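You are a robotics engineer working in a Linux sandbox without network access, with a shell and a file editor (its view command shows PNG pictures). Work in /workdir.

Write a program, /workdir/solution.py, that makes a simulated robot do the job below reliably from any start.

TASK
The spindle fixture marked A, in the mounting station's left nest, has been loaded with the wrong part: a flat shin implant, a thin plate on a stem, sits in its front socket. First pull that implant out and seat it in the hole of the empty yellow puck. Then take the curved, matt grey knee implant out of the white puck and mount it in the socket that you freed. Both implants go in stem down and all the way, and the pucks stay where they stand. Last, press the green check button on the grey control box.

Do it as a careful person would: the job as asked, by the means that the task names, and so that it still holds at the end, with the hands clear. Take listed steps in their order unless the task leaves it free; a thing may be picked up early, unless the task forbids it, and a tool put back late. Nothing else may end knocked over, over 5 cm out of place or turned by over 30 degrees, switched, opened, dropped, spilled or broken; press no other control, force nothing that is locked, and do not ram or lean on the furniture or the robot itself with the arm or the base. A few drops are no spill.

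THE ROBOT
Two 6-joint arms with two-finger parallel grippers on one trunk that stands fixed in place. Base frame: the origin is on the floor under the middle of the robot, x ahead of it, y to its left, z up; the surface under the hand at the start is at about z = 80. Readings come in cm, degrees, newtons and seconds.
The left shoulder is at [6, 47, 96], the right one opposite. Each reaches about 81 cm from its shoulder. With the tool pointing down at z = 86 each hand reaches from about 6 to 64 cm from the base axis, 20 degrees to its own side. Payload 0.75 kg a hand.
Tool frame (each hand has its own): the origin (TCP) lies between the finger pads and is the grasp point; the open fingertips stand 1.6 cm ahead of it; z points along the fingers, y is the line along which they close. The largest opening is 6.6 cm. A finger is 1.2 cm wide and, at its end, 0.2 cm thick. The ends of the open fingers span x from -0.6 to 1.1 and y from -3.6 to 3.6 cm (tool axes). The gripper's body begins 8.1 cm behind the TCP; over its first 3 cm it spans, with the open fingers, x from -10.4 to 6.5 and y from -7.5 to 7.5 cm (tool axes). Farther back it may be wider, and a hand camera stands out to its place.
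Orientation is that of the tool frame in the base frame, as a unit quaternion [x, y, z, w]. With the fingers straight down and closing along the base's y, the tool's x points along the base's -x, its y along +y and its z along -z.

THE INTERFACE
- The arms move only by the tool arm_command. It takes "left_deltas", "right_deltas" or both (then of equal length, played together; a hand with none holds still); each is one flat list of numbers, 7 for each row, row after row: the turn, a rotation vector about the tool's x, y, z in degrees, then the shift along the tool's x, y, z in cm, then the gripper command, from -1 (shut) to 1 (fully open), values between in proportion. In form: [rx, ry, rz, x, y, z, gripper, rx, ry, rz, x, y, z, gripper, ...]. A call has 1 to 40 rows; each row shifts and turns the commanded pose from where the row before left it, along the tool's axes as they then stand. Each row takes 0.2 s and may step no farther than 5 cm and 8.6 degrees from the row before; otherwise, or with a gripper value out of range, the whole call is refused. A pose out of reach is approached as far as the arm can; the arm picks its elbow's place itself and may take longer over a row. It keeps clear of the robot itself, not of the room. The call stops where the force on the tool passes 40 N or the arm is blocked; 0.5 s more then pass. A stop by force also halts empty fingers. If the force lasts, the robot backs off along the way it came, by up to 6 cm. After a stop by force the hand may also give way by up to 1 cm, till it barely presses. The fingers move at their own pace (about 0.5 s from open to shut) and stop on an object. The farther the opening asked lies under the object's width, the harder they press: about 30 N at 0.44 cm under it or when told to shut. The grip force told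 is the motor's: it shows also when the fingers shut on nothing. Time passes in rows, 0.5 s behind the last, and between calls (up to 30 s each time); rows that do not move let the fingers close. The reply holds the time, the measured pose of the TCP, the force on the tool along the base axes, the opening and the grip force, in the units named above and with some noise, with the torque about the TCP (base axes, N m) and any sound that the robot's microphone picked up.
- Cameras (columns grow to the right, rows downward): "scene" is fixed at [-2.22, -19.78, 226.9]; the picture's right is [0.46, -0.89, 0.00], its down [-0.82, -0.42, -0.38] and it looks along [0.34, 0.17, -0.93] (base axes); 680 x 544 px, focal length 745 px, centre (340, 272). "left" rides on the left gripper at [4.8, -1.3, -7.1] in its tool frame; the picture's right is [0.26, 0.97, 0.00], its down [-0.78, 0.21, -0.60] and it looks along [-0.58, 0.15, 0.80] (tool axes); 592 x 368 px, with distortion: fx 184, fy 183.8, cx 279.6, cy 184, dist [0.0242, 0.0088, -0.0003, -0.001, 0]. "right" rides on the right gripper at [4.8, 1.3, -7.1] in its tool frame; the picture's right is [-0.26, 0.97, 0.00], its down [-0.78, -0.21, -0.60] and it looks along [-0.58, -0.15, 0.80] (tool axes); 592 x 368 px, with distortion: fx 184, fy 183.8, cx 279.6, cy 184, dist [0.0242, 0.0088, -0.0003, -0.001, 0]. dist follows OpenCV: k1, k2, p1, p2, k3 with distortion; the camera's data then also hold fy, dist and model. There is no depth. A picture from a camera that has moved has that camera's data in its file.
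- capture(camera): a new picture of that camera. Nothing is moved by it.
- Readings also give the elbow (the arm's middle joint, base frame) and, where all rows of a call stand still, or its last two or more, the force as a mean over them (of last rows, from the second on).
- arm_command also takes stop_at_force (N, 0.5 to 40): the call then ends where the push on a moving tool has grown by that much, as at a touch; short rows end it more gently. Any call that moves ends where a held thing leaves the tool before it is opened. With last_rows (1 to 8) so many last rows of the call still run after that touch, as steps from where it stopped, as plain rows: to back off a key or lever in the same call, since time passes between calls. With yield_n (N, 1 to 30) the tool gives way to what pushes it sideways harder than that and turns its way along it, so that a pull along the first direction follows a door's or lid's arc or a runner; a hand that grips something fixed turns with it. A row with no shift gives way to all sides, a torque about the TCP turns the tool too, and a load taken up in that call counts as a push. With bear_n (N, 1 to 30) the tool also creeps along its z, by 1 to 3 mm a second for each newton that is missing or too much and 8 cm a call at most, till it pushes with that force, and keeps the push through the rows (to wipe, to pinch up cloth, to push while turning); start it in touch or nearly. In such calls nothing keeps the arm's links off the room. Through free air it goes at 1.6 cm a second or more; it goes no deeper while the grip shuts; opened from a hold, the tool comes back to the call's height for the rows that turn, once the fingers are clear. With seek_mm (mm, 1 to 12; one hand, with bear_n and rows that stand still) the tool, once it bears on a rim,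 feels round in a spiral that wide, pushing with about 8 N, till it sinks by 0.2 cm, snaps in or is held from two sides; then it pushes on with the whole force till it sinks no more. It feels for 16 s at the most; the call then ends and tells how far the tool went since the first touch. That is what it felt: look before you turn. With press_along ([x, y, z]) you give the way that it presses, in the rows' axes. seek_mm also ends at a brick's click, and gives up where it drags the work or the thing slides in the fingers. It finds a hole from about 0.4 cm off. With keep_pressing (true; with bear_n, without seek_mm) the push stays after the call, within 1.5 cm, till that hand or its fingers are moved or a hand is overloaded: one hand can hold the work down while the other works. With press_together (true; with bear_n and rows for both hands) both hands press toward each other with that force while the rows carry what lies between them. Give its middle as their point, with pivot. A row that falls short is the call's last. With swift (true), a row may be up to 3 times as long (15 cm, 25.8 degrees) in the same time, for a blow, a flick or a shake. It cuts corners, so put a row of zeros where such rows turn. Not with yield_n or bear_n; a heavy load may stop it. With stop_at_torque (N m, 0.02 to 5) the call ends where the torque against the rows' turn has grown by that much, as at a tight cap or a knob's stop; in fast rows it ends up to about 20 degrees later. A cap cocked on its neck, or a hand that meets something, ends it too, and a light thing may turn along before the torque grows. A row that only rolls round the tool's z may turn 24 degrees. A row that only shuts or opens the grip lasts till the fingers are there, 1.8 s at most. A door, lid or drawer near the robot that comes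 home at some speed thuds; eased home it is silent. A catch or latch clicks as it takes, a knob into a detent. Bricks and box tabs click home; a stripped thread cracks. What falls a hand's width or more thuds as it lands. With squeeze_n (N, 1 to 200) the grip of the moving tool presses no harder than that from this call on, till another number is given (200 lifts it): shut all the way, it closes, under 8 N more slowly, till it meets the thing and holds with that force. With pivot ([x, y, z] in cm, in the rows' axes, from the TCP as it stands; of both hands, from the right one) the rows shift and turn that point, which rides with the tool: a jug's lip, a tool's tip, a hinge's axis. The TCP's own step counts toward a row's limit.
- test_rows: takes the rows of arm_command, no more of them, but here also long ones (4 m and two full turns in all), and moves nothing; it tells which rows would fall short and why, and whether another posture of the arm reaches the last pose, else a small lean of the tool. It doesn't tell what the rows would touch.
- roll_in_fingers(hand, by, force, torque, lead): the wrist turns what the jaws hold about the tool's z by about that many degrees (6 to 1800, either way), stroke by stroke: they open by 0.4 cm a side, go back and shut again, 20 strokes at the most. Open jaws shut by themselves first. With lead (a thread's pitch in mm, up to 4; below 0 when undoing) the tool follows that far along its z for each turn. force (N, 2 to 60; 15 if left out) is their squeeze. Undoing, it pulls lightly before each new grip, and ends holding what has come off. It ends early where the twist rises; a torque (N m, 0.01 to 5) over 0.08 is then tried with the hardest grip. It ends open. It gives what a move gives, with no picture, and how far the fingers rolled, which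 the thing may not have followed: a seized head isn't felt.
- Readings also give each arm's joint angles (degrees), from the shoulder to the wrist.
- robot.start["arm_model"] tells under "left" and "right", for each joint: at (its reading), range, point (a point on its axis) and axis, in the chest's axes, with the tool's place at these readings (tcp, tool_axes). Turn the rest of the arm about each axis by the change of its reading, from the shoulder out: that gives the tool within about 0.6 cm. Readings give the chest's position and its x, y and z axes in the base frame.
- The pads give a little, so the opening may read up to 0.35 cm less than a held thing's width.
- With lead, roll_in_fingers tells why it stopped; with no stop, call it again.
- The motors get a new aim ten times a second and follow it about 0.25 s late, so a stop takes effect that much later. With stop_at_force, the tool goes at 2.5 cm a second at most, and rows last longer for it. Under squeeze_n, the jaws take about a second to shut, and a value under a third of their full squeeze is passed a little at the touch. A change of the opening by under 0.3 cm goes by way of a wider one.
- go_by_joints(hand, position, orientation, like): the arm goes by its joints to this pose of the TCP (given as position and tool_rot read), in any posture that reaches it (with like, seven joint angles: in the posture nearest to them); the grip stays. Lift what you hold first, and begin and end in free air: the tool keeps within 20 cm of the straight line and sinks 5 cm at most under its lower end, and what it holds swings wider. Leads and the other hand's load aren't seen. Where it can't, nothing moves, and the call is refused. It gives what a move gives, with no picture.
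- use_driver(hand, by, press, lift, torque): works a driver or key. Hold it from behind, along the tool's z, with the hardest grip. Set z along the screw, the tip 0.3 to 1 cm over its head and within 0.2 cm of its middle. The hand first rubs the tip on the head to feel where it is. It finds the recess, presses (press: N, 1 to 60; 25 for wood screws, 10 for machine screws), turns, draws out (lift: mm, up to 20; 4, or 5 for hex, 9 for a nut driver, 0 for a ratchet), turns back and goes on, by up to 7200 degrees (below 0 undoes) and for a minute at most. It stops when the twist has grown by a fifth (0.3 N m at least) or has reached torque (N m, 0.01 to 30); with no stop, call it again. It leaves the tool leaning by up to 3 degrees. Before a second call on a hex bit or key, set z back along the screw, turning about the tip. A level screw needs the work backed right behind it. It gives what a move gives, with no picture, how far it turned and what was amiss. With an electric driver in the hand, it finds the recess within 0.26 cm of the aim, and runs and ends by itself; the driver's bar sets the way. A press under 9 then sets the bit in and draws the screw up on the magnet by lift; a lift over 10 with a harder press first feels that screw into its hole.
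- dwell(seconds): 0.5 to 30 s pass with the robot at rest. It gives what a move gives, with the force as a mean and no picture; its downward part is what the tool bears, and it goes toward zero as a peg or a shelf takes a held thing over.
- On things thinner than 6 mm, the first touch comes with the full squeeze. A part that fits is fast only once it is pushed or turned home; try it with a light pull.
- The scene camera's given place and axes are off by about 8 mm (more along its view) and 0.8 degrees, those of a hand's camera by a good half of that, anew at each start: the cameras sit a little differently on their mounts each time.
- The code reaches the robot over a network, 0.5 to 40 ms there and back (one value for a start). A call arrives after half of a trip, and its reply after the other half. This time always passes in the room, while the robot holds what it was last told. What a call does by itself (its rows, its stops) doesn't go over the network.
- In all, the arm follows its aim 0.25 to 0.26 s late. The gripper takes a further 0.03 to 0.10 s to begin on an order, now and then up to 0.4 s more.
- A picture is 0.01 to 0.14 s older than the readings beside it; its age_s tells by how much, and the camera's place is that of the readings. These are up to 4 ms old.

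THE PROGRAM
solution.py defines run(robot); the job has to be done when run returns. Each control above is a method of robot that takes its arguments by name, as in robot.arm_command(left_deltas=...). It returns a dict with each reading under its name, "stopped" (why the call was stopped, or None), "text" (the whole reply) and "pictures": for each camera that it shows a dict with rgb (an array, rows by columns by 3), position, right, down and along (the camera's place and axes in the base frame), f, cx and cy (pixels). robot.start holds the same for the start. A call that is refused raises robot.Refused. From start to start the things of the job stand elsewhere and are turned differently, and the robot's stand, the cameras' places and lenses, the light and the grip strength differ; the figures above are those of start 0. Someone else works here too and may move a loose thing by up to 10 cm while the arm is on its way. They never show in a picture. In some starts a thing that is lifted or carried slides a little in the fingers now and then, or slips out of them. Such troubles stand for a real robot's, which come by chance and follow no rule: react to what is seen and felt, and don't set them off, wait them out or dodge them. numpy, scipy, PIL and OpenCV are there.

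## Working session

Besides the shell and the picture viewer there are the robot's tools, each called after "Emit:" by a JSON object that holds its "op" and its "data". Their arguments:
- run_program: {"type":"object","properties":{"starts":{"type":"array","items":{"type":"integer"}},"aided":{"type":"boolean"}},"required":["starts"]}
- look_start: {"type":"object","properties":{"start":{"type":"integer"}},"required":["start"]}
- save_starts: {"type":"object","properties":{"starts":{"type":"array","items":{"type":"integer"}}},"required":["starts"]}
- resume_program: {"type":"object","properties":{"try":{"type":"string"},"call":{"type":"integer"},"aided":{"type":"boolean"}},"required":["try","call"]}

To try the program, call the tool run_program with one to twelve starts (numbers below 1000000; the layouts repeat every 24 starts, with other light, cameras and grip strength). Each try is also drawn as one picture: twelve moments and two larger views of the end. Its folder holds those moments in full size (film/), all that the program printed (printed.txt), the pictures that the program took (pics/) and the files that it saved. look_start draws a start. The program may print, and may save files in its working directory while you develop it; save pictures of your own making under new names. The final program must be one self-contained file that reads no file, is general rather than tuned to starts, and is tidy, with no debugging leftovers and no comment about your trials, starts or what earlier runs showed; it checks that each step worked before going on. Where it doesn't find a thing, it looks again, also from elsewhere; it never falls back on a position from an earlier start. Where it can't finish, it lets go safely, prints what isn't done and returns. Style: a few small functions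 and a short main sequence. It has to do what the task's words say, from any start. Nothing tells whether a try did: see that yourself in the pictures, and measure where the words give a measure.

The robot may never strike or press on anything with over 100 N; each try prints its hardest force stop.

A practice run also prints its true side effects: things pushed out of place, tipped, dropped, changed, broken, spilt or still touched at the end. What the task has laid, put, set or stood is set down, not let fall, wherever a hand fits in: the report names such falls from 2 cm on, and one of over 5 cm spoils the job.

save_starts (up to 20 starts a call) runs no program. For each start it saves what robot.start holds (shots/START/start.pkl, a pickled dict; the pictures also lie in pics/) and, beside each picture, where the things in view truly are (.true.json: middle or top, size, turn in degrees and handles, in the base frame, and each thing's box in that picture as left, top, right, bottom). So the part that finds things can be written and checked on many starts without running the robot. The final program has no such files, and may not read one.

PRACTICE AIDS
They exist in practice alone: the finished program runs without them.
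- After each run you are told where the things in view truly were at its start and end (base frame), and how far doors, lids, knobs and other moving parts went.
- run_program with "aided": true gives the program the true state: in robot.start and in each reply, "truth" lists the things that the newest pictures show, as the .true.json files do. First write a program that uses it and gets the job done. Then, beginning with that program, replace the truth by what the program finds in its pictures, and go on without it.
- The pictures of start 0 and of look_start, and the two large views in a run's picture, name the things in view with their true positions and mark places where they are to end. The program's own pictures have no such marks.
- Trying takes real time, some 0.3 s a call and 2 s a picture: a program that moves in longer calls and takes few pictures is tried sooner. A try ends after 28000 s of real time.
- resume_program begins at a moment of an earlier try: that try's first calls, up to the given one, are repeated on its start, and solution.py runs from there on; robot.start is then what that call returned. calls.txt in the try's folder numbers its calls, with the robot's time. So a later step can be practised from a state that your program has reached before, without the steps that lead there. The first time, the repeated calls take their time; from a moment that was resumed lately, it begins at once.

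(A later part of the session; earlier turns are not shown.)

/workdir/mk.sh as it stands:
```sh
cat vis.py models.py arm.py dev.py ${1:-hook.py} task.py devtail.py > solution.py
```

View /workdir/runs/043_start65/film.png

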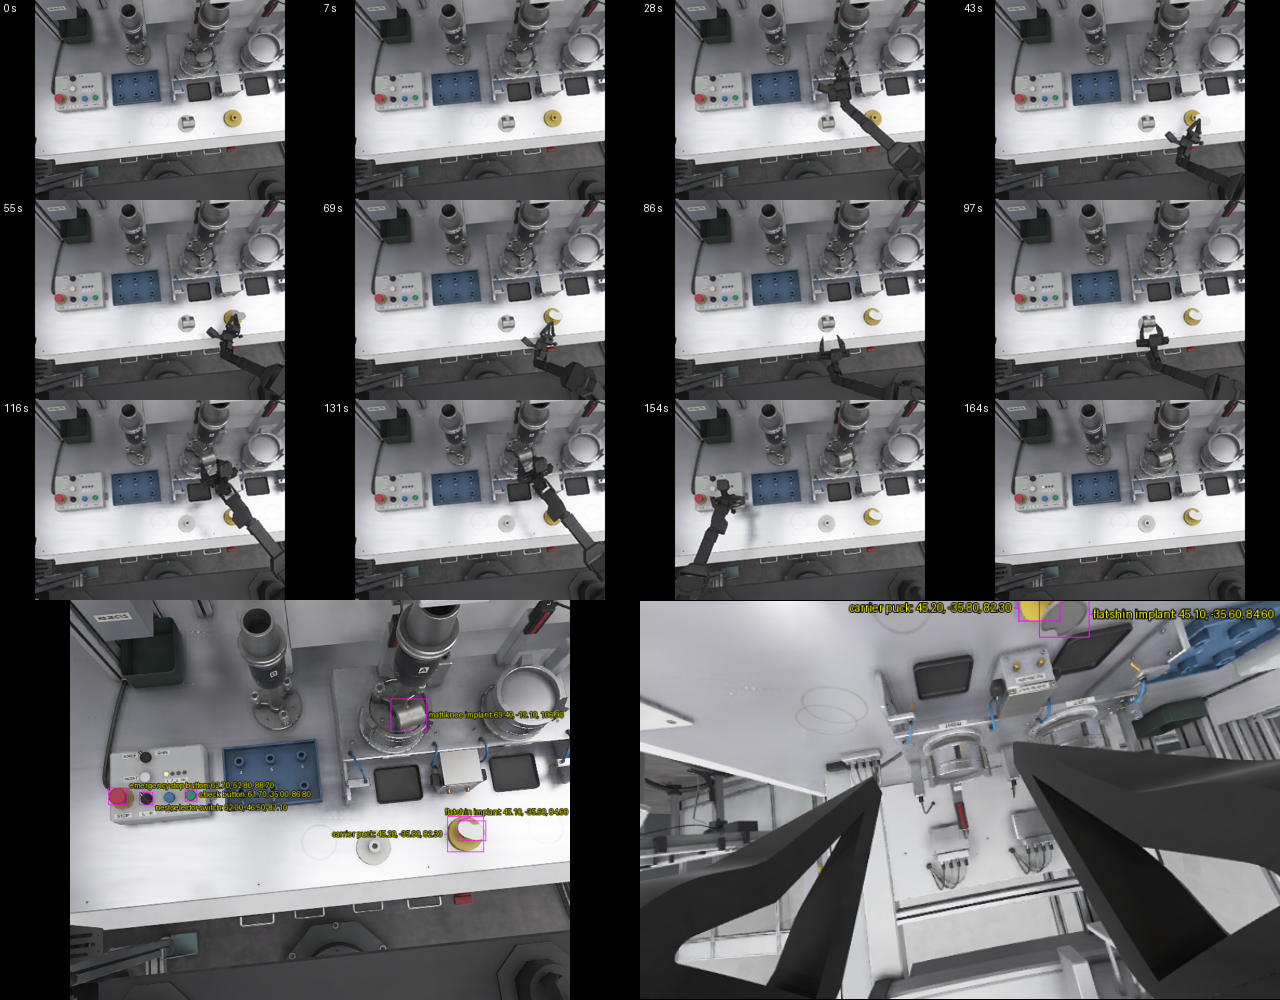

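Emit:
{"op": "run_program", "data": {"starts": [68,69,70,71,72,73,74,75,76,77,78,79]}}

```text
start 68: the program ran to its end; ended at 163 s after 106 calls; force stops 0; side effects: none; picture: runs/044_start68/film.png
truly, at the start (base frame, cm): flat shin implant middle [69.4, -19.0, 105.6], turned -90.0 degrees; yellow puck socket top [44.0, -23.4, 82.0], turned 166.0 degrees; matt knee implant middle [44.0, -11.0, 85.9], turned -90.0 degrees; check button middle [61.7, 35.0, 86.8], slid to -0.0 (shut 0.0, open 0.5); emergency stop button middle [62.7, 52.8, 88.7], slid to 0.0 (shut 0.0, open 0.9); nest selector switch middle [62.0, 46.5, 87.1], turned to -40.0 degrees (shut -40.0, open 40.0); turn button middle [61.7, 40.5, 86.8], slid to -0.0 (shut 0.0, open 0.5); carrier puck middle [44.0, -23.4, 82.3], turned 166.0 degrees
truly, at the end (base frame, cm): flat shin implant middle [44.2, -23.4, 84.6], turned -107.0 degrees; matt knee implant middle [69.4, -18.9, 106.9], turned -77.0 degrees; fixture A socket 1 top [69.5, -19.0, 103.0], turned -90.0 degrees; check button middle [61.7, 35.0, 86.8], slid to -0.0 (shut 0.0, open 0.5); emergency stop button middle [62.7, 52.8, 88.7], slid to 0.0 (shut 0.0, open 0.9); nest selector switch middle [62.0, 46.5, 87.1], turned to -40.0 degrees (shut -40.0, open 40.0); turn button middle [61.7, 40.5, 86.8], slid to -0.0 (shut 0.0, open 0.5)
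truly, parts that move: check button slides from 0 (shut) to 5 (open) mm: -0 at the start, -0 to 5 on the way, -0 at the end; emergency stop button slides from 0 (shut) to 9 (open) mm: 0 at the start, 0 to 0 on the way, 0 at the end; nest selector switch turns from -40 (shut) to 40 (open) degrees: -40 at the start, -40 to -40 on the way, -40 at the end; turn button slides from 0 (shut) to 5 (open) mm: -0 at the start, -0 to -0 on the way, -0 at the end; left turning nest turns from 0 (shut) to 360 (open) degrees: -0 at the start, -0 to -0 on the way, -0 at the end; right turning nest turns from 0 (shut) to 360 (open) degrees: 0 at the start, 0 to 0 on the way, 0 at the end; middle table drawer slides from 0 (shut) to 380 (open) mm: 0 at the start, 0 to 0 on the way, 0 at the end; hold-down plate slides from 0 (shut) to 80 (open) mm: -0 at the start, -0 to -0 on the way, -0 at the end

start 69: the program ran to its end; ended at 166 s after 106 calls; force stops 0; side effects: none; picture: runs/044_start69/film.png
truly, at the start (base frame, cm): flat shin implant middle [69.4, -24.0, 105.6], turned -90.0 degrees; yellow puck socket top [42.9, -28.9, 82.0], turned -139.0 degrees; matt knee implant middle [44.0, -16.0, 85.9], turned -90.0 degrees; check button middle [61.7, 30.0, 86.8], slid to -0.0 (shut 0.0, open 0.5); carrier puck middle [42.9, -28.9, 82.3], turned -139.0 degrees; emergency stop button middle [62.7, 47.8, 88.7], slid to 0.0 (shut 0.0, open 0.9); nest selector switch middle [62.0, 41.5, 87.1], turned to -40.0 degrees (shut -40.0, open 40.0); turn button middle [61.7, 35.5, 86.8], slid to -0.0 (shut 0.0, open 0.5)
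truly, at the end (base frame, cm): flat shin implant middle [42.7, -28.8, 84.6], turned -107.0 degrees; matt knee implant middle [69.4, -24.0, 106.9], turned -78.0 degrees; check button middle [61.7, 30.0, 86.8], slid to -0.0 (shut 0.0, open 0.5); emergency stop button middle [62.7, 47.8, 88.7], slid to 0.0 (shut 0.0, open 0.9); nest selector switch middle [62.0, 41.5, 87.1], turned to -40.0 degrees (shut -40.0, open 40.0); carrier puck middle [42.9, -28.9, 82.3], turned -139.0 degrees; turn button middle [61.7, 35.5, 86.8], slid to -0.0 (shut 0.0, open 0.5)
truly, parts that move: check button slides from 0 (shut) to 5 (open) mm: -0 at the start, -0 to 5 on the way, -0 at the end; emergency stop button slides from 0 (shut) to 9 (open) mm: 0 at the start, 0 to 0 on the way, 0 at the end; nest selector switch turns from -40 (shut) to 40 (open) degrees: -40 at the start, -40 to -40 on the way, -40 at the end; turn button slides from 0 (shut) to 5 (open) mm: -0 at the start, -0 to -0 on the way, -0 at the end; left turning nest turns from 0 (shut) to 360 (open) degrees: -0 at the start, -0 to -0 on the way, -0 at the end; right turning nest turns from 0 (shut) to 360 (open) degrees: 0 at the start, 0 to 0 on the way, 0 at the end; middle table drawer slides from 0 (shut) to 380 (open) mm: 0 at the start, 0 to 0 on the way, 0 at the end; hold-down plate slides from 0 (shut) to 80 (open) mm: -0 at the start, -0 to -0 on the way, -0 at the end

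start 70: the program ran to its end; ended at 168 s after 108 calls; force stops 0; side effects: none; picture: runs/044_start70/film.png
truly, at the start (base frame, cm): flat shin implant middle [74.4, -24.0, 105.6], turned -90.0 degrees; yellow puck socket top [47.0, -40.5, 82.0], turned -165.0 degrees; matt knee implant middle [49.0, -16.0, 85.9], turned -90.0 degrees; check button middle [66.7, 30.0, 86.8], slid to -0.0 (shut 0.0, open 0.5); carrier puck middle [47.0, -40.5, 82.3], turned -165.0 degrees
truly, at the end (base frame, cm): flat shin implant middle [46.7, -40.6, 84.6], turned -124.0 degrees; yellow puck socket top [46.8, -40.8, 82.0], turned -165.0 degrees; matt knee implant middle [74.4, -24.1, 106.9], turned -76.0 degrees; check button middle [66.7, 30.0, 86.8], slid to -0.0 (shut 0.0, open 0.5); carrier puck middle [46.8, -40.8, 82.3], turned -165.0 degrees
truly, parts that move: check button slides from 0 (shut) to 5 (open) mm: -0 at the start, -0 to 5 on the way, -0 at the end; left turning nest turns from 0 (shut) to 360 (open) degrees: -0 at the start, -0.1 to -0 on the way, -0.1 at the end; right turning nest turns from 0 (shut) to 360 (open) degrees: 0 at the start, 0 to 0 on the way, 0 at the end; middle table drawer slides from 0 (shut) to 380 (open) mm: 0 at the start, 0 to 0 on the way, 0 at the end; hold-down plate slides from 0 (shut) to 80 (open) mm: -0 at the start, -0 to -0 on the way, -0 at the end; main switch turns from 0 (shut) to 90 (open) degrees: 90 at the start, 90 to 90 on the way, 90 at the end; left table drawer slides from 0 (shut) to 380 (open) mm: 0 at the start, 0 to 0 on the way, 0 at the end; turn button slides from 0 (shut) to 5 (open) mm: -0 at the start, -0 to -0 on the way, -0 at the end

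start 71: the program ran to its end; ended at 162 s after 106 calls; force stops 0; side effects: none; picture: runs/044_start71/film.png
truly, at the start (base frame, cm): flat shin implant middle [69.4, -19.0, 105.6], turned -90.0 degrees; yellow puck socket top [38.8, -36.6, 82.0], turned 136.0 degrees; matt knee implant middle [44.0, -11.0, 85.9], turned -90.0 degrees; fixture A socket 1 top [69.5, -19.0, 103.0], turned -90.0 degrees; check button middle [61.7, 35.0, 86.8], slid to -0.0 (shut 0.0, open 0.5); carrier puck middle [38.8, -36.6, 82.3], turned 136.0 degrees; emergency stop button middle [62.7, 52.8, 88.7], slid to 0.0 (shut 0.0, open 0.9); nest selector switch middle [62.0, 46.5, 87.1], turned to -40.0 degrees (shut -40.0, open 40.0); turn button middle [61.7, 40.5, 86.8], slid to -0.0 (shut 0.0, open 0.5)
truly, at the end (base frame, cm): flat shin implant middle [38.9, -36.6, 84.6], turned -121.0 degrees; matt knee implant middle [69.4, -19.0, 106.9], turned -78.0 degrees; fixture A socket 1 top [69.5, -19.0, 103.0], turned -90.0 degrees; check button middle [61.7, 35.0, 86.8], slid to -0.0 (shut 0.0, open 0.5); carrier puck middle [38.9, -36.7, 82.3], turned 136.0 degrees; emergency stop button middle [62.7, 52.8, 88.7], slid to 0.0 (shut 0.0, open 0.9); nest selector switch middle [62.0, 46.5, 87.1], turned to -40.0 degrees (shut -40.0, open 40.0); turn button middle [61.7, 40.5, 86.8], slid to -0.0 (shut 0.0, open 0.5)
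truly, parts that move: check button slides from 0 (shut) to 5 (open) mm: -0 at the start, -0 to 5 on the way, -0 at the end; emergency stop button slides from 0 (shut) to 9 (open) mm: 0 at the start, 0 to 0 on the way, 0 at the end; nest selector switch turns from -40 (shut) to 40 (open) degrees: -40 at the start, -40 to -40 on the way, -40 at the end; turn button slides from 0 (shut) to 5 (open) mm: -0 at the start, -0 to -0 on the way, -0 at the end; left turning nest turns from 0 (shut) to 360 (open) degrees: -0 at the start, -0 to -0 on the way, -0 at the end; right turning nest turns from 0 (shut) to 360 (open) degrees: 0 at the start, 0 to 0 on the way, 0 at the end; hold-down plate slides from 0 (shut) to 80 (open) mm: -0 at the start, -0 to -0 on the way, -0 at the end; middle table drawer slides from 0 (shut) to 380 (open) mm: 0 at the start, 0 to 0 on the way, 0 at the end

start 72: the program ran to its end; ended at 706 s after 349 calls; force stops 0; side effects: none; picture: runs/044_start72/film.png
truly, at the start (base frame, cm): flat shin implant middle [69.4, -19.0, 105.6], turned -90.0 degrees; yellow puck socket top [42.9, -35.6, 82.0], turned 23.0 degrees; matt knee implant middle [44.0, -11.0, 85.9], turned -90.0 degrees; fixture A socket 1 top [69.5, -19.0, 103.0], turned -90.0 degrees; check button middle [61.7, 35.0, 86.8], slid to -0.0 (shut 0.0, open 0.5); carrier puck middle [42.9, -35.6, 82.3], turned 23.0 degrees; emergency stop button middle [62.7, 52.8, 88.7], slid to 0.0 (shut 0.0, open 0.9); nest selector switch middle [62.0, 46.5, 87.1], turned to -40.0 degrees (shut -40.0, open 40.0); turn button middle [61.7, 40.5, 86.8], slid to -0.0 (shut 0.0, open 0.5)
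truly, at the end (base frame, cm): flat shin implant middle [43.1, -35.9, 84.6], turned -123.0 degrees; matt knee implant middle [69.4, -19.0, 106.9], turned -77.0 degrees; check button middle [61.7, 35.0, 86.8], slid to -0.0 (shut 0.0, open 0.5); carrier puck middle [43.1, -36.0, 82.3], turned 23.0 degrees; emergency stop button middle [62.7, 52.8, 88.7], slid to 0.0 (shut 0.0, open 0.9); nest selector switch middle [62.0, 46.5, 87.1], turned to -40.0 degrees (shut -40.0, open 40.0); turn button middle [61.7, 40.5, 86.8], slid to -0.0 (shut 0.0, open 0.5)
truly, parts that move: check button slides from 0 (shut) to 5 (open) mm: -0 at the start, -0 to 5 on the way, -0 at the end; emergency stop button slides from 0 (shut) to 9 (open) mm: 0 at the start, 0 to 0 on the way, 0 at the end; nest selector switch turns from -40 (shut) to 40 (open) degrees: -40 at the start, -40 to -40 on the way, -40 at the end; turn button slides from 0 (shut) to 5 (open) mm: -0 at the start, -0 to -0 on the way, -0 at the end; left turning nest turns from 0 (shut) to 360 (open) degrees: -0 at the start, -0.1 to -0 on the way, -0 at the end; right turning nest turns from 0 (shut) to 360 (open) degrees: 0 at the start, 0 to 0 on the way, 0 at the end; hold-down plate slides from 0 (shut) to 80 (open) mm: -0 at the start, -0 to -0 on the way, -0 at the end; middle table drawer slides from 0 (shut) to 380 (open) mm: 0 at the start, 0 to 0 on the way, 0 at the end

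start 73: the program ran to its end; ended at 118 s after 84 calls; force stops 0; side effects: none; picture: runs/044_start73/film.png
truly, at the start (base frame, cm): flat shin implant middle [69.4, -19.0, 105.6], turned -90.0 degrees; yellow puck socket top [40.5, -28.4, 82.0], turned -93.0 degrees; matt knee implant middle [44.0, -11.0, 85.9], turned -90.0 degrees; check button middle [61.7, 35.0, 86.8], slid to -0.0 (shut 0.0, open 0.5); carrier puck middle [40.5, -28.4, 82.3], turned -93.0 degrees; emergency stop button middle [62.7, 52.8, 88.7], slid to 0.0 (shut 0.0, open 0.9); nest selector switch middle [62.0, 46.5, 87.1], turned to -40.0 degrees (shut -40.0, open 40.0); turn button middle [61.7, 40.5, 86.8], slid to -0.0 (shut 0.0, open 0.5)
truly, at the end (base frame, cm): flat shin implant middle [40.8, -28.5, 84.6], turned -109.0 degrees; yellow puck socket top [40.8, -28.6, 82.0], turned -93.0 degrees; matt knee implant middle [38.2, 4.0, 83.8], turned -121.0 degrees; fixture A socket 1 top [69.5, -19.0, 103.0], turned -90.0 degrees; check button middle [61.7, 35.0, 86.8], slid to -0.0 (shut 0.0, open 0.5); spindle fixture middle [75.0, -19.0, 119.0], turned -90.0 degrees; left turning nest middle [75.0, -19.0, 95.9], turned to -0.0 degrees (shut 0.0, open 360.0); catch tray middle [60.5, -20.0, 80.7], turned -90.0 degrees; right turning nest middle [75.0, -51.0, 95.9], turned to 0.0 degrees (shut 0.0, open 360.0); carrier puck middle [40.8, -28.6, 82.3], turned -93.0 degrees; hold-down plate middle [75.2, -19.0, 152.3], slid to -0.0 (shut 0.0, open 8.0); carrier puck middle [44.0, -11.0, 82.3], turned -90.0 degrees
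truly, parts that move: check button slides from 0 (shut) to 5 (open) mm: -0 at the start, -0 to -0 on the way, -0 at the end; emergency stop button slides from 0 (shut) to 9 (open) mm: 0 at the start, 0 to 0 on the way, 0 at the end; nest selector switch turns from -40 (shut) to 40 (open) degrees: -40 at the start, -40 to -40 on the way, -40 at the end; turn button slides from 0 (shut) to 5 (open) mm: -0 at the start, -0 to -0 on the way, -0 at the end; left turning nest turns from 0 (shut) to 360 (open) degrees: -0 at the start, -0 to -0 on the way, -0 at the end; right turning nest turns from 0 (shut) to 360 (open) degrees: 0 at the start, 0 to 0 on the way, 0 at the end; middle table drawer slides from 0 (shut) to 380 (open) mm: 0 at the start, 0 to 0 on the way, 0 at the end; hold-down plate slides from 0 (shut) to 80 (open) mm: -0 at the start, -0 to -0 on the way, -0 at the end
Stopped: the knee implant has slipped out of the fingers. Not done: mount the knee implant in the fixture; press the check button

start 74: the program ran to its end; ended at 168 s after 108 calls; force stops 0; side effects: none; picture: runs/044_start74/film.png
truly, at the start (base frame, cm): flat shin implant middle [69.4, -19.0, 105.6], turned -90.0 degrees; yellow puck socket top [40.8, -34.3, 82.0], turned -157.0 degrees; matt knee implant middle [44.0, -11.0, 85.9], turned -90.0 degrees; fixture A socket 1 top [69.5, -19.0, 103.0], turned -90.0 degrees; check button middle [61.7, 35.0, 86.8], slid to -0.0 (shut 0.0, open 0.5); carrier puck middle [40.8, -34.3, 82.3], turned -157.0 degrees; emergency stop button middle [62.7, 52.8, 88.7], slid to 0.0 (shut 0.0, open 0.9); nest selector switch middle [62.0, 46.5, 87.1], turned to -40.0 degrees (shut -40.0, open 40.0); turn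 button middle [61.7, 40.5, 86.8], slid to -0.0 (shut 0.0, open 0.5)
truly, at the end (base frame, cm): flat shin implant middle [40.9, -34.1, 84.6], turned -121.0 degrees; yellow puck socket top [41.0, -34.2, 82.0], turned -157.0 degrees; matt knee implant middle [69.4, -19.1, 106.9], turned -76.0 degrees; fixture A socket 1 top [69.5, -19.0, 103.0], turned -90.0 degrees; check button middle [61.7, 35.0, 86.8], slid to -0.0 (shut 0.0, open 0.5); carrier puck middle [41.0, -34.2, 82.3], turned -157.0 degrees; emergency stop button middle [62.7, 52.8, 88.7], slid to 0.0 (shut 0.0, open 0.9); nest selector switch middle [62.0, 46.5, 87.1], turned to -40.0 degrees (shut -40.0, open 40.0); turn button middle [61.7, 40.5, 86.8], slid to -0.0 (shut 0.0, open 0.5)
truly, parts that move: check button slides from 0 (shut) to 5 (open) mm: -0 at the start, -0 to 5 on the way, -0 at the end; emergency stop button slides from 0 (shut) to 9 (open) mm: 0 at the start, 0 to 0 on the way, 0 at the end; nest selector switch turns from -40 (shut) to 40 (open) degrees: -40 at the start, -40 to -40 on the way, -40 at the end; turn button slides from 0 (shut) to 5 (open) mm: -0 at the start, -0 to -0 on the way, -0 at the end; left turning nest turns from 0 (shut) to 360 (open) degrees: -0 at the start, -0 to -0 on the way, -0 at the end; right turning nest turns from 0 (shut) to 360 (open) degrees: 0 at the start, 0 to 0 on the way, 0 at the end; hold-down plate slides from 0 (shut) to 80 (open) mm: -0 at the start, -0 to -0 on the way, -0 at the end; middle table drawer slides from 0 (shut) to 380 (open) mm: 0 at the start, 0 to 0 on the way, 0 at the end

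start 75: the program ran to its end; ended at 169 s after 110 calls; force stops 0; side effects: none; picture: runs/044_start75/film.png
truly, at the start (base frame, cm): flat shin implant middle [69.4, -19.0, 105.6], turned -90.0 degrees; yellow puck socket top [39.2, -26.3, 82.0], turned 52.0 degrees; matt knee implant middle [44.0, -11.0, 85.9], turned -90.0 degrees; check button middle [61.7, 35.0, 86.8], slid to -0.0 (shut 0.0, open 0.5); carrier puck middle [39.2, -26.3, 82.3], turned 52.0 degrees; emergency stop button middle [62.7, 52.8, 88.7], slid to 0.0 (shut 0.0, open 0.9); nest selector switch middle [62.0, 46.5, 87.1], turned to -40.0 degrees (shut -40.0, open 40.0); turn button middle [61.7, 40.5, 86.8], slid to -0.0 (shut 0.0, open 0.5)
truly, at the end (base frame, cm): flat shin implant middle [38.9, -26.4, 84.6], turned -108.0 degrees; yellow puck socket top [39.1, -26.5, 82.0], turned 52.0 degrees; matt knee implant middle [69.4, -19.0, 106.9], turned -78.0 degrees; fixture A socket 1 top [69.5, -19.0, 103.0], turned -90.0 degrees; check button middle [61.7, 35.0, 86.8], slid to -0.0 (shut 0.0, open 0.5); emergency stop button middle [62.7, 52.8, 88.7], slid to 0.0 (shut 0.0, open 0.9); nest selector switch middle [62.0, 46.5, 87.1], turned to -40.0 degrees (shut -40.0, open 40.0); turn button middle [61.7, 40.5, 86.8], slid to -0.0 (shut 0.0, open 0.5)
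truly, parts that move: check button slides from 0 (shut) to 5 (open) mm: -0 at the start, -0 to 5 on the way, -0 at the end; emergency stop button slides from 0 (shut) to 9 (open) mm: 0 at the start, 0 to 0 on the way, 0 at the end; nest selector switch turns from -40 (shut) to 40 (open) degrees: -40 at the start, -40 to -40 on the way, -40 at the end; turn button slides from 0 (shut) to 5 (open) mm: -0 at the start, -0 to -0 on the way, -0 at the end; left turning nest turns from 0 (shut) to 360 (open) degrees: -0 at the start, -0.1 to -0 on the way, -0 at the end; right turning nest turns from 0 (shut) to 360 (open) degrees: 0 at the start, 0 to 0 on the way, 0 at the end; hold-down plate slides from 0 (shut) to 80 (open) mm: -0 at the start, -0 to -0 on the way, -0 at the end; middle table drawer slides from 0 (shut) to 380 (open) mm: 0 at the start, 0 to 0 on the way, 0 at the end

start 76: the program ran to its end; ended at 167 s after 121 calls; force stops 1, the hardest at 40 N; side effects: none; picture: runs/044_start76/film.png
truly, at the start (base frame, cm): flat shin implant middle [69.4, -19.0, 105.6], turned -90.0 degrees; yellow puck socket top [34.4, -26.9, 82.0], turned 111.0 degrees; matt knee implant middle [44.0, -11.0, 85.9], turned -90.0 degrees; fixture A socket 1 top [69.5, -19.0, 103.0], turned -90.0 degrees; check button middle [61.7, 35.0, 86.8], slid to -0.0 (shut 0.0, open 0.5); carrier puck middle [34.4, -26.9, 82.3], turned 111.0 degrees; emergency stop button middle [62.7, 52.8, 88.7], slid to 0.0 (shut 0.0, open 0.9); nest selector switch middle [62.0, 46.5, 87.1], turned to -40.0 degrees (shut -40.0, open 40.0); turn button middle [61.7, 40.5, 86.8], slid to -0.0 (shut 0.0, open 0.5)
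truly, at the end (base frame, cm): flat shin implant middle [34.7, -26.8, 84.6], turned -127.0 degrees; yellow puck socket top [34.8, -26.9, 82.0], turned 111.0 degrees; matt knee implant middle [69.4, -19.1, 106.9], turned -75.0 degrees; check button middle [61.7, 35.0, 86.8], slid to -0.0 (shut 0.0, open 0.5); emergency stop button middle [62.7, 52.8, 88.7], slid to 0.0 (shut 0.0, open 0.9); nest selector switch middle [62.0, 46.5, 87.1], turned to -40.0 degrees (shut -40.0, open 40.0); carrier puck middle [34.8, -26.9, 82.3], turned 111.0 degrees; turn button middle [61.7, 40.5, 86.8], slid to -0.0 (shut 0.0, open 0.5)
truly, parts that move: check button slides from 0 (shut) to 5 (open) mm: -0 at the start, -0 to 4.4 on the way, -0 at the end; emergency stop button slides from 0 (shut) to 9 (open) mm: 0 at the start, 0 to 0 on the way, 0 at the end; nest selector switch turns from -40 (shut) to 40 (open) degrees: -40 at the start, -40 to -40 on the way, -40 at the end; turn button slides from 0 (shut) to 5 (open) mm: -0 at the start, -0 to -0 on the way, -0 at the end; left turning nest turns from 0 (shut) to 360 (open) degrees: -0 at the start, -0 to -0 on the way, -0 at the end; right turning nest turns from 0 (shut) to 360 (open) degrees: 0 at the start, 0 to 0 on the way, 0 at the end; hold-down plate slides from 0 (shut) to 80 (open) mm: -0 at the start, -0 to -0 on the way, -0 at the end; middle table drawer slides from 0 (shut) to 380 (open) mm: 0 at the start, 0 to 0 on the way, 0 at the end

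start 77: the program ran to its end; ended at 166 s after 108 calls; force stops 0; side effects: none; picture: runs/044_start77/film.png
truly, at the start (base frame, cm): flat shin implant middle [69.4, -19.0, 105.6], turned -90.0 degrees; yellow puck socket top [40.0, -29.8, 82.0], turned -79.0 degrees; matt knee implant middle [44.0, -11.0, 85.9], turned -90.0 degrees; fixture A socket 1 top [69.5, -19.0, 103.0], turned -90.0 degrees; check button middle [61.7, 35.0, 86.8], slid to -0.0 (shut 0.0, open 0.5); carrier puck middle [40.0, -29.8, 82.3], turned -79.0 degrees; emergency stop button middle [62.7, 52.8, 88.7], slid to 0.0 (shut 0.0, open 0.9); nest selector switch middle [62.0, 46.5, 87.1], turned to -40.0 degrees (shut -40.0, open 40.0); turn button middle [61.7, 40.5, 86.8], slid to -0.0 (shut 0.0, open 0.5)
truly, at the end (base frame, cm): flat shin implant middle [40.1, -29.9, 84.6], turned -121.0 degrees; matt knee implant middle [69.4, -19.0, 106.9], turned -76.0 degrees; check button middle [61.7, 35.0, 86.8], slid to -0.0 (shut 0.0, open 0.5); emergency stop button middle [62.7, 52.8, 88.7], slid to 0.0 (shut 0.0, open 0.9); nest selector switch middle [62.0, 46.5, 87.1], turned to -40.0 degrees (shut -40.0, open 40.0); carrier puck middle [40.2, -30.0, 82.3], turned -79.0 degrees; turn button middle [61.7, 40.5, 86.8], slid to -0.0 (shut 0.0, open 0.5)
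truly, parts that move: check button slides from 0 (shut) to 5 (open) mm: -0 at the start, -0 to 5 on the way, -0 at the end; emergency stop button slides from 0 (shut) to 9 (open) mm: 0 at the start, 0 to 0 on the way, 0 at the end; nest selector switch turns from -40 (shut) to 40 (open) degrees: -40 at the start, -40 to -40 on the way, -40 at the end; turn button slides from 0 (shut) to 5 (open) mm: -0 at the start, -0 to -0 on the way, -0 at the end; left turning nest turns from 0 (shut) to 360 (open) degrees: -0 at the start, -0 to -0 on the way, -0 at the end; right turning nest turns from 0 (shut) to 360 (open) degrees: 0 at the start, 0 to 0 on the way, 0 at the end; hold-down plate slides from 0 (shut) to 80 (open) mm: -0 at the start, -0 to -0 on the way, -0 at the end; middle table drawer slides from 0 (shut) to 380 (open) mm: 0 at the start, 0 to 0 on the way, 0 at the end

start 78: the program ran to its end; ended at 166 s after 108 calls; force stops 0; side effects: none; picture: runs/044_start78/film.png
truly, at the start (base frame, cm): flat shin implant middle [69.4, -19.0, 105.6], turned -90.0 degrees; yellow puck socket top [46.7, -26.2, 82.0], turned -59.0 degrees; matt knee implant middle [44.0, -11.0, 85.9], turned -90.0 degrees; check button middle [61.7, 35.0, 86.8], slid to -0.0 (shut 0.0, open 0.5); emergency stop button middle [62.7, 52.8, 88.7], slid to 0.0 (shut 0.0, open 0.9); nest selector switch middle [62.0, 46.5, 87.1], turned to -40.0 degrees (shut -40.0, open 40.0); turn button middle [61.7, 40.5, 86.8], slid to -0.0 (shut 0.0, open 0.5); carrier puck middle [46.7, -26.2, 82.3], turned -59.0 degrees
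truly, at the end (base frame, cm): flat shin implant middle [46.8, -26.4, 84.6], turned -92.0 degrees; yellow puck socket top [47.0, -26.5, 82.0], turned -59.0 degrees; matt knee implant middle [69.3, -19.0, 106.9], turned -77.0 degrees; check button middle [61.7, 35.0, 86.8], slid to -0.0 (shut 0.0, open 0.5); emergency stop button middle [62.7, 52.8, 88.7], slid to 0.0 (shut 0.0, open 0.9); nest selector switch middle [62.0, 46.5, 87.1], turned to -40.0 degrees (shut -40.0, open 40.0); turn button middle [61.7, 40.5, 86.8], slid to -0.0 (shut 0.0, open 0.5)
truly, parts that move: check button slides from 0 (shut) to 5 (open) mm: -0 at the start, -0 to 5 on the way, -0 at the end; emergency stop button slides from 0 (shut) to 9 (open) mm: 0 at the start, 0 to 0 on the way, 0 at the end; nest selector switch turns from -40 (shut) to 40 (open) degrees: -40 at the start, -40 to -40 on the way, -40 at the end; turn button slides from 0 (shut) to 5 (open) mm: -0 at the start, -0 to -0 on the way, -0 at the end; left turning nest turns from 0 (shut) to 360 (open) degrees: -0 at the start, -0 to -0 on the way, -0 at the end; right turning nest turns from 0 (shut) to 360 (open) degrees: 0 at the start, 0 to 0 on the way, 0 at the end; middle table drawer slides from 0 (shut) to 380 (open) mm: 0 at the start, 0 to 0 on the way, 0 at the end; hold-down plate slides from 0 (shut) to 80 (open) mm: -0 at the start, -0 to -0 on the way, -0 at the end

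start 79: the program ran to its end; ended at 207 s after 133 calls; force stops 0; side effects: none; picture: runs/044_start79/film.png
truly, at the start (base frame, cm): flat shin implant middle [69.4, -19.0, 105.6], turned -90.0 degrees; yellow puck socket top [34.9, -28.9, 82.0], turned 142.0 degrees; matt knee implant middle [44.0, -11.0, 85.9], turned -90.0 degrees; check button middle [61.7, 35.0, 86.8], slid to -0.0 (shut 0.0, open 0.5); carrier puck middle [34.9, -28.9, 82.3], turned 142.0 degrees; emergency stop button middle [62.7, 52.8, 88.7], slid to 0.0 (shut 0.0, open 0.9); nest selector switch middle [62.0, 46.5, 87.1], turned to -40.0 degrees (shut -40.0, open 40.0); turn button middle [61.7, 40.5, 86.8], slid to -0.0 (shut 0.0, open 0.5)
truly, at the end (base frame, cm): flat shin implant middle [34.6, -28.8, 84.6], turned -114.0 degrees; yellow puck socket top [34.8, -28.9, 82.0], turned 142.0 degrees; matt knee implant middle [69.5, -18.9, 106.9], turned -73.0 degrees; check button middle [61.7, 35.0, 86.8], slid to -0.0 (shut 0.0, open 0.5); carrier puck middle [34.8, -28.9, 82.3], turned 142.0 degrees; emergency stop button middle [62.7, 52.8, 88.7], slid to 0.0 (shut 0.0, open 0.9); nest selector switch middle [62.0, 46.5, 87.1], turned to -40.0 degrees (shut -40.0, open 40.0); turn button middle [61.7, 40.5, 86.8], slid to -0.0 (shut 0.0, open 0.5); catch tray middle [60.5, -52.0, 80.7], turned -90.0 degrees
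truly, parts that move: check button slides from 0 (shut) to 5 (open) mm: -0 at the start, -0 to 5 on the way, -0 at the end; emergency stop button slides from 0 (shut) to 9 (open) mm: 0 at the start, 0 to 0 on the way, 0 at the end; nest selector switch turns from -40 (shut) to 40 (open) degrees: -40 at the start, -40 to -40 on the way, -40 at the end; turn button slides from 0 (shut) to 5 (open) mm: -0 at the start, -0 to -0 on the way, -0 at the end; left turning nest turns from 0 (shut) to 360 (open) degrees: -0 at the start, -0 to -0 on the way, -0 at the end; right turning nest turns from 0 (shut) to 360 (open) degrees: 0 at the start, 0 to 0 on the way, 0 at the end; middle table drawer slides from 0 (shut) to 380 (open) mm: 0 at the start, 0 to 0 on the way, 0 at the end; hold-down plate slides from 0 (shut) to 80 (open) mm: -0 at the start, -0 to -0 on the way, -0 at the end
```

View /workdir/runs/044_start73/film.png

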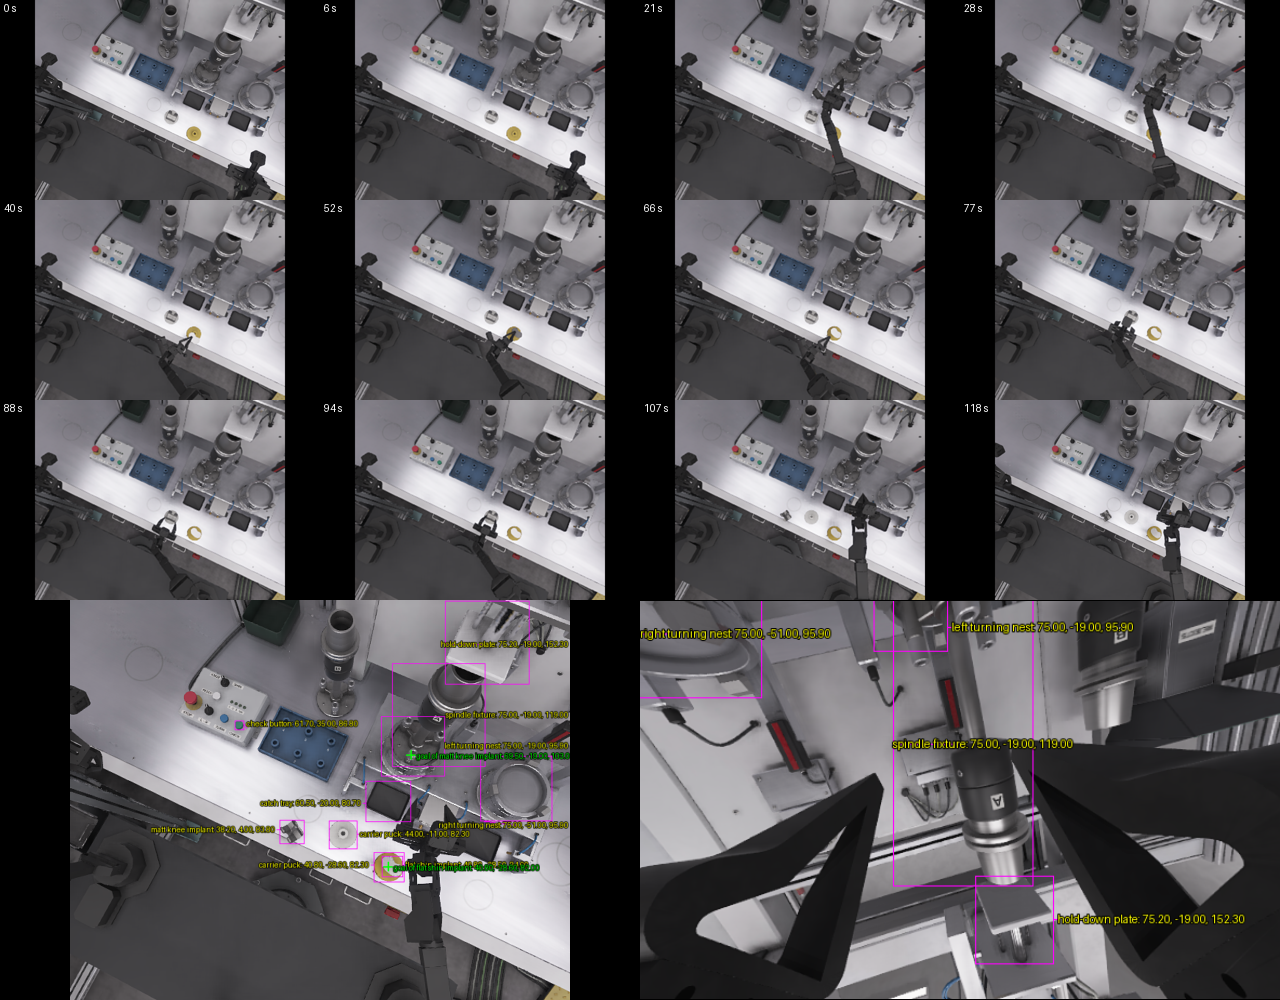

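```bash
cd /workdir && tail -32 runs/044_start73/calls.txt | cut -c1-160; ls runs/044_start73/pics | tail -24 | tr '\n' ' '; cat dbg.py | head -60
```

```text
53 79.6 s arm_command
54 82.8 s arm_command
55 82.8 s capture
56 84.6 s arm_command
57 84.6 s capture
58 86.6 s arm_command
59 86.6 s capture
60 88.3 s arm_command
61 88.3 s capture
62 90.1 s arm_command
63 90.1 s capture
64 92.4 s arm_command
65 94.2 s arm_command
66 94.2 s capture
67 96.0 s arm_command
68 96.0 s capture
69 97.7 s arm_command
70 97.8 s capture
71 100.0 s arm_command
72 100.9 s arm_command
73 104.5 s arm_command
74 104.5 s capture
75 107.0 s arm_command
76 107.0 s capture
77 108.2 s arm_command
78 108.2 s capture
79 109.5 s arm_command
80 109.5 s capture
81 112.1 s arm_command
82 114.7 s arm_command
83 116.0 s arm_command
84 118.2 s arm_command
068_right.json 068_right.png 070_right.json 070_right.png 072_right.json 072_right.png 075_right.json 075_right.png 077_right.json 077_right.png 081_right.json 081_right.png 083_right.json 083_right.png 085_right.json 085_right.png 090_right.json 090_right.png 093_right.json 093_right.png 095_right.json 095_right.png 097_right.json 097_right.png from util import *
from vis import *
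np.set_printoptions(suppress=True, linewidth=220, precision=2)
def tool_of(l,side='right'):
    T=np.eye(4); T[:3,:3]=Rotation.from_quat(l[side+'_tool_rot']).as_matrix(); T[:3,3]=l[side+'_position']; return T
def overlay(view,items,k=3,box=None,flip=True,gamma=0.8):
    im=cv2.resize((255*(view.rgb/255)**gamma).astype(np.uint8),None,fx=k,fy=k,interpolation=cv2.INTER_CUBIC)
    allp=[]
    for parts,T in items:
        edge,uv,normal,off,tr=matches(view,parts,T,2)
        for p,o,t in zip(uv,off,tr):
            q=((p+0.5)*k-0.5); allp.append(q)
            cv2.circle(im,(int(round(q[0])),int(round(q[1]))),1,(0,255,0) if t*np.exp(-.5*(o/.7)**2)>.5 else (255,0,0),-1)
    if box is not None:
        allp=np.array(allp); c=(allp.min(0)+allp.max(0))/2 if len(allp) else np.array(im.shape[1::-1])/2
        im=cv2.getRectSubPix(im,box,(float(round(c[0])),float(round(c[1]))))
    return im[::-1,::-1] if flip else im
exec(open('/workdir/models.py').read())
def levelled(l,side='right',pivot=0.0,off=(0,0,0)):
    v=View(l['pic']); tool=tool_of(l['last'],side); v.cover(whole_fingers(l['last'][side+'_finger_gap']),tool@pose(off),6)
    turn=v.levelling_turn(5); c=apply(tool,[0,0,-pivot])
    B=pose(c,turn)@pose(-c); v.camera=B@v.camera; v.tool=B@tool; v.turn=turn
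    return v
def relog(l):
    v=View(l['pic']); v.camera=l['camera']; v.cover(whole_fingers(l['gap']),l['hand']); return v
def upright_im(l,im):
    d=l['camera'][:3,:3].T@[0,0,-1.]; k=int(round(np.degrees(np.arctan2(d[0],d[1]))/90))
    return np.ascontiguousarray(np.rot90(im,-k))
def sheet(run,idx,k=2.5,box=(500,500),n=4,name='a.png',centre=None,plain=False):
    L=pickle.load(open(f'/workdir/runs/{run}/log.pkl','rb')); ims=[]
    for i in idx:
        l=L[i]; v=View(l['pic']); v.camera=l.get('camera',v.camera); fits=[] if plain else l.get('fits',[])
        im=overlay(v,[],k,None,flip=False)
        for parts,T,sh,free in fits:
            v.free=np.unpackbits(free).reshape(v.free.shape)
            edge,uv,normal,off,tr=matches(v,[Part(*p) for p in parts],T,2)
            for p,o,t in zip(uv,off,tr):
                q=((p+0.5)*k-0.5); cv2.circle(im,(int(round(q[0])),int(round(q[1]))),1,(0,255,0) if t*np.exp(-.5*(o/.7)**2)>.5 else (255,0,0),-1)
        if box:
            c=v.project(apply(l['hand'],centre or [0,0,3]))*k
            im=cv2.getRectSubPix(im,box,(float(round(c[0])),float(round(c[1]))))
        if 'camera' in l: im=upright_im(l,im)
        cv2.putText(im,f'{i} '+' '.join(f'{f[2]:.2f}' for f in fits),(5,20),0,0.6,(255,255,0),2); ims.append(im)
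    H,W=(max(i.shape[k] for i in ims) for k in (0,1))
    save(grid([np.pad(i,((0,H-i.shape[0]),(0,W-i.shape[1]),(0,0))) for i in ims],n),name)
```

```bash
cd /workdir && python - <<'E'
import cv2,numpy as np,glob
d='runs/044_start73/'
ims=[cv2.imread(d+f'pics/{n}_right.png')[::-1,::-1] for n in ('077','081','083','085','090','093')]
a=np.vstack([np.hstack(ims[:3]),np.hstack(ims[3:])]); cv2.imwrite('mine/a.png',a)
print(sorted(glob.glob(d+'film/*')))
E
cat runs/044_start73/pics/085_right.json | cut -c1-600
```

```text
['runs/044_start73/film/00_0s.png', 'runs/044_start73/film/01_6s.png', 'runs/044_start73/film/02_21s.png', 'runs/044_start73/film/03_28s.png', 'runs/044_start73/film/04_40s.png', 'runs/044_start73/film/05_52s.png', 'runs/044_start73/film/06_66s.png', 'runs/044_start73/film/07_77s.png', 'runs/044_start73/film/08_88s.png', 'runs/044_start73/film/09_94s.png', 'runs/044_start73/film/10_107s.png', 'runs/044_start73/film/11_118s.png']
{"position": [35.02, -10.32, 90.26], "right": [0.1062, 0.9704, 0.217], "down": [-0.311, -0.1748, 0.9342], "along": [0.9444, -0.1667, 0.2832], "f": 184.0, "cx": 279.6, "cy": 184.0, "fy": 183.8, "dist": [0.0242, 0.0088, -0.0003, -0.001, 0], "model": "radial", "age_s": 0.048}
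```

View /workdir/mine/a.png

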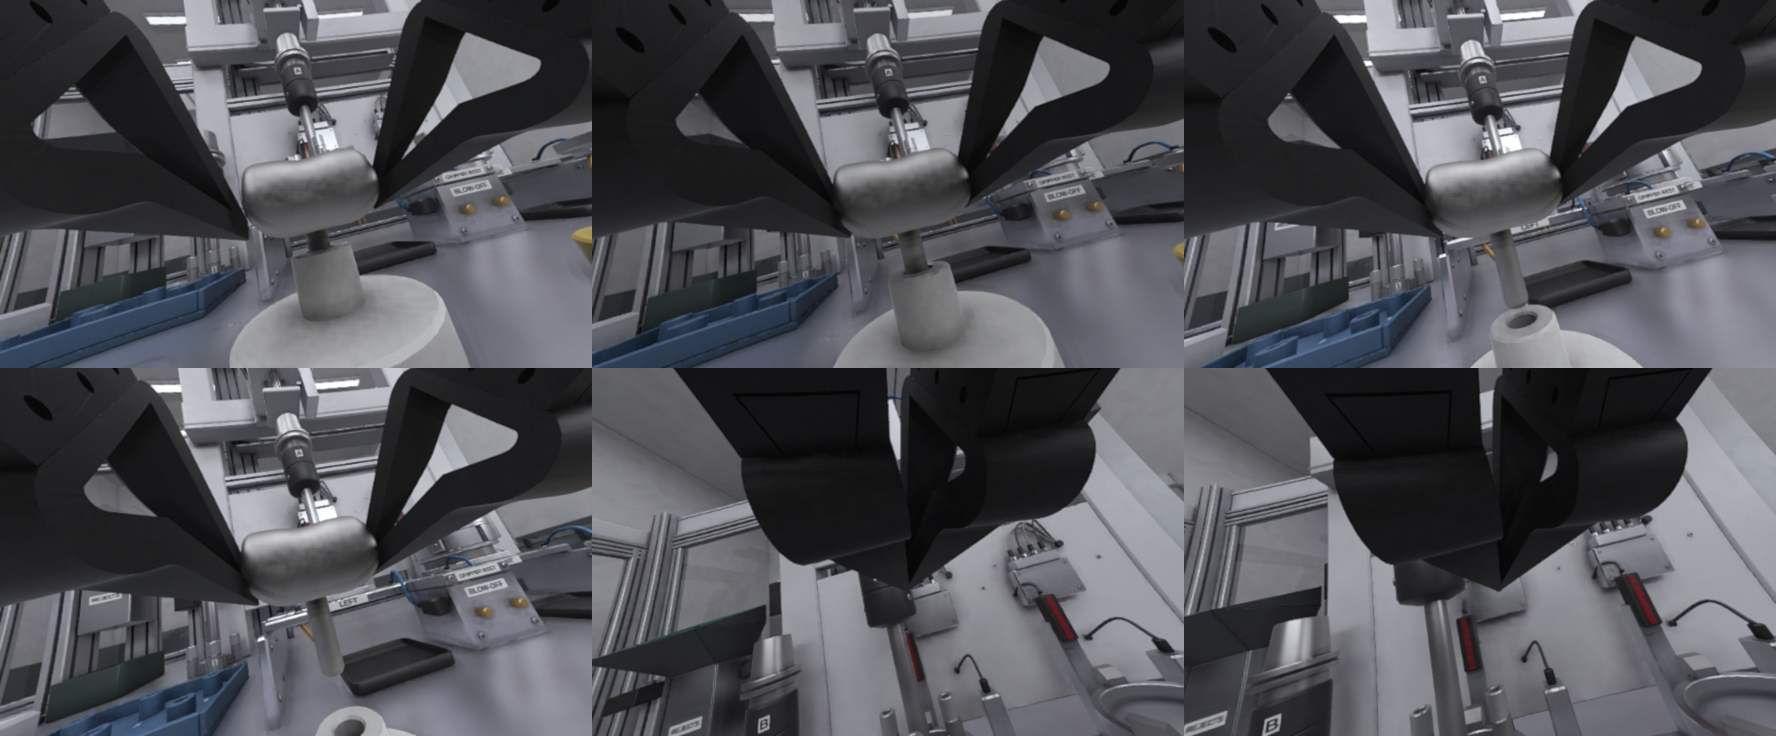

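```bash
cd /workdir && sh mk.sh && cat devtail.py hook.py; awk '{print $2}' runs/044_start72/calls.txt | tail -1; ls runs/044_start72/pics | grep left.png | tr '\n' ' '; tail -30 runs/044_start76/calls.txt | awk '{printf "%s:%s:%s ",$1,$2,substr($4,1,3)}'
```

```text
_run=run
def run(robot):
    try: _run(robot)
    finally: dump()
def hook(job, steps):
    return steps
705.9
000_left.png 005_left.png 006_left.png 108_left.png 110_left.png 113_left.png 115_left.png 118_left.png 120_left.png 165_left.png 168_left.png 170_left.png 172_left.png 175_left.png 177_left.png 216_left.png 218_left.png 221_left.png 223_left.png 225_left.png 227_left.png 230_left.png 232_left.png 234_left.png 275_left.png 277_left.png 279_left.png 281_left.png 283_left.png 321_left.png 323_left.png 325_left.png 327_left.png 330_left.png 386_left.png 388_left.png 390_left.png 392_left.png 92:110.0:cap 93:117.6:arm 94:117.7:cap 95:120.8:arm 96:120.8:cap 97:123.6:arm 98:123.6:cap 99:128.3:arm 100:128.4:cap 101:132.8:arm 102:132.8:cap 103:134.9:arm 104:135.0:cap 105:137.7:arm 106:139.3:arm 107:140.5:arm 108:140.5:cap 109:147.3:arm 110:149.1:arm 111:152.7:arm 112:152.7:cap 113:155.6:arm 114:155.7:cap 115:157.4:arm 116:157.5:cap 117:159.3:arm 118:159.3:cap 119:161.5:arm 120:163.2:arm 121:167.3:arm 
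```

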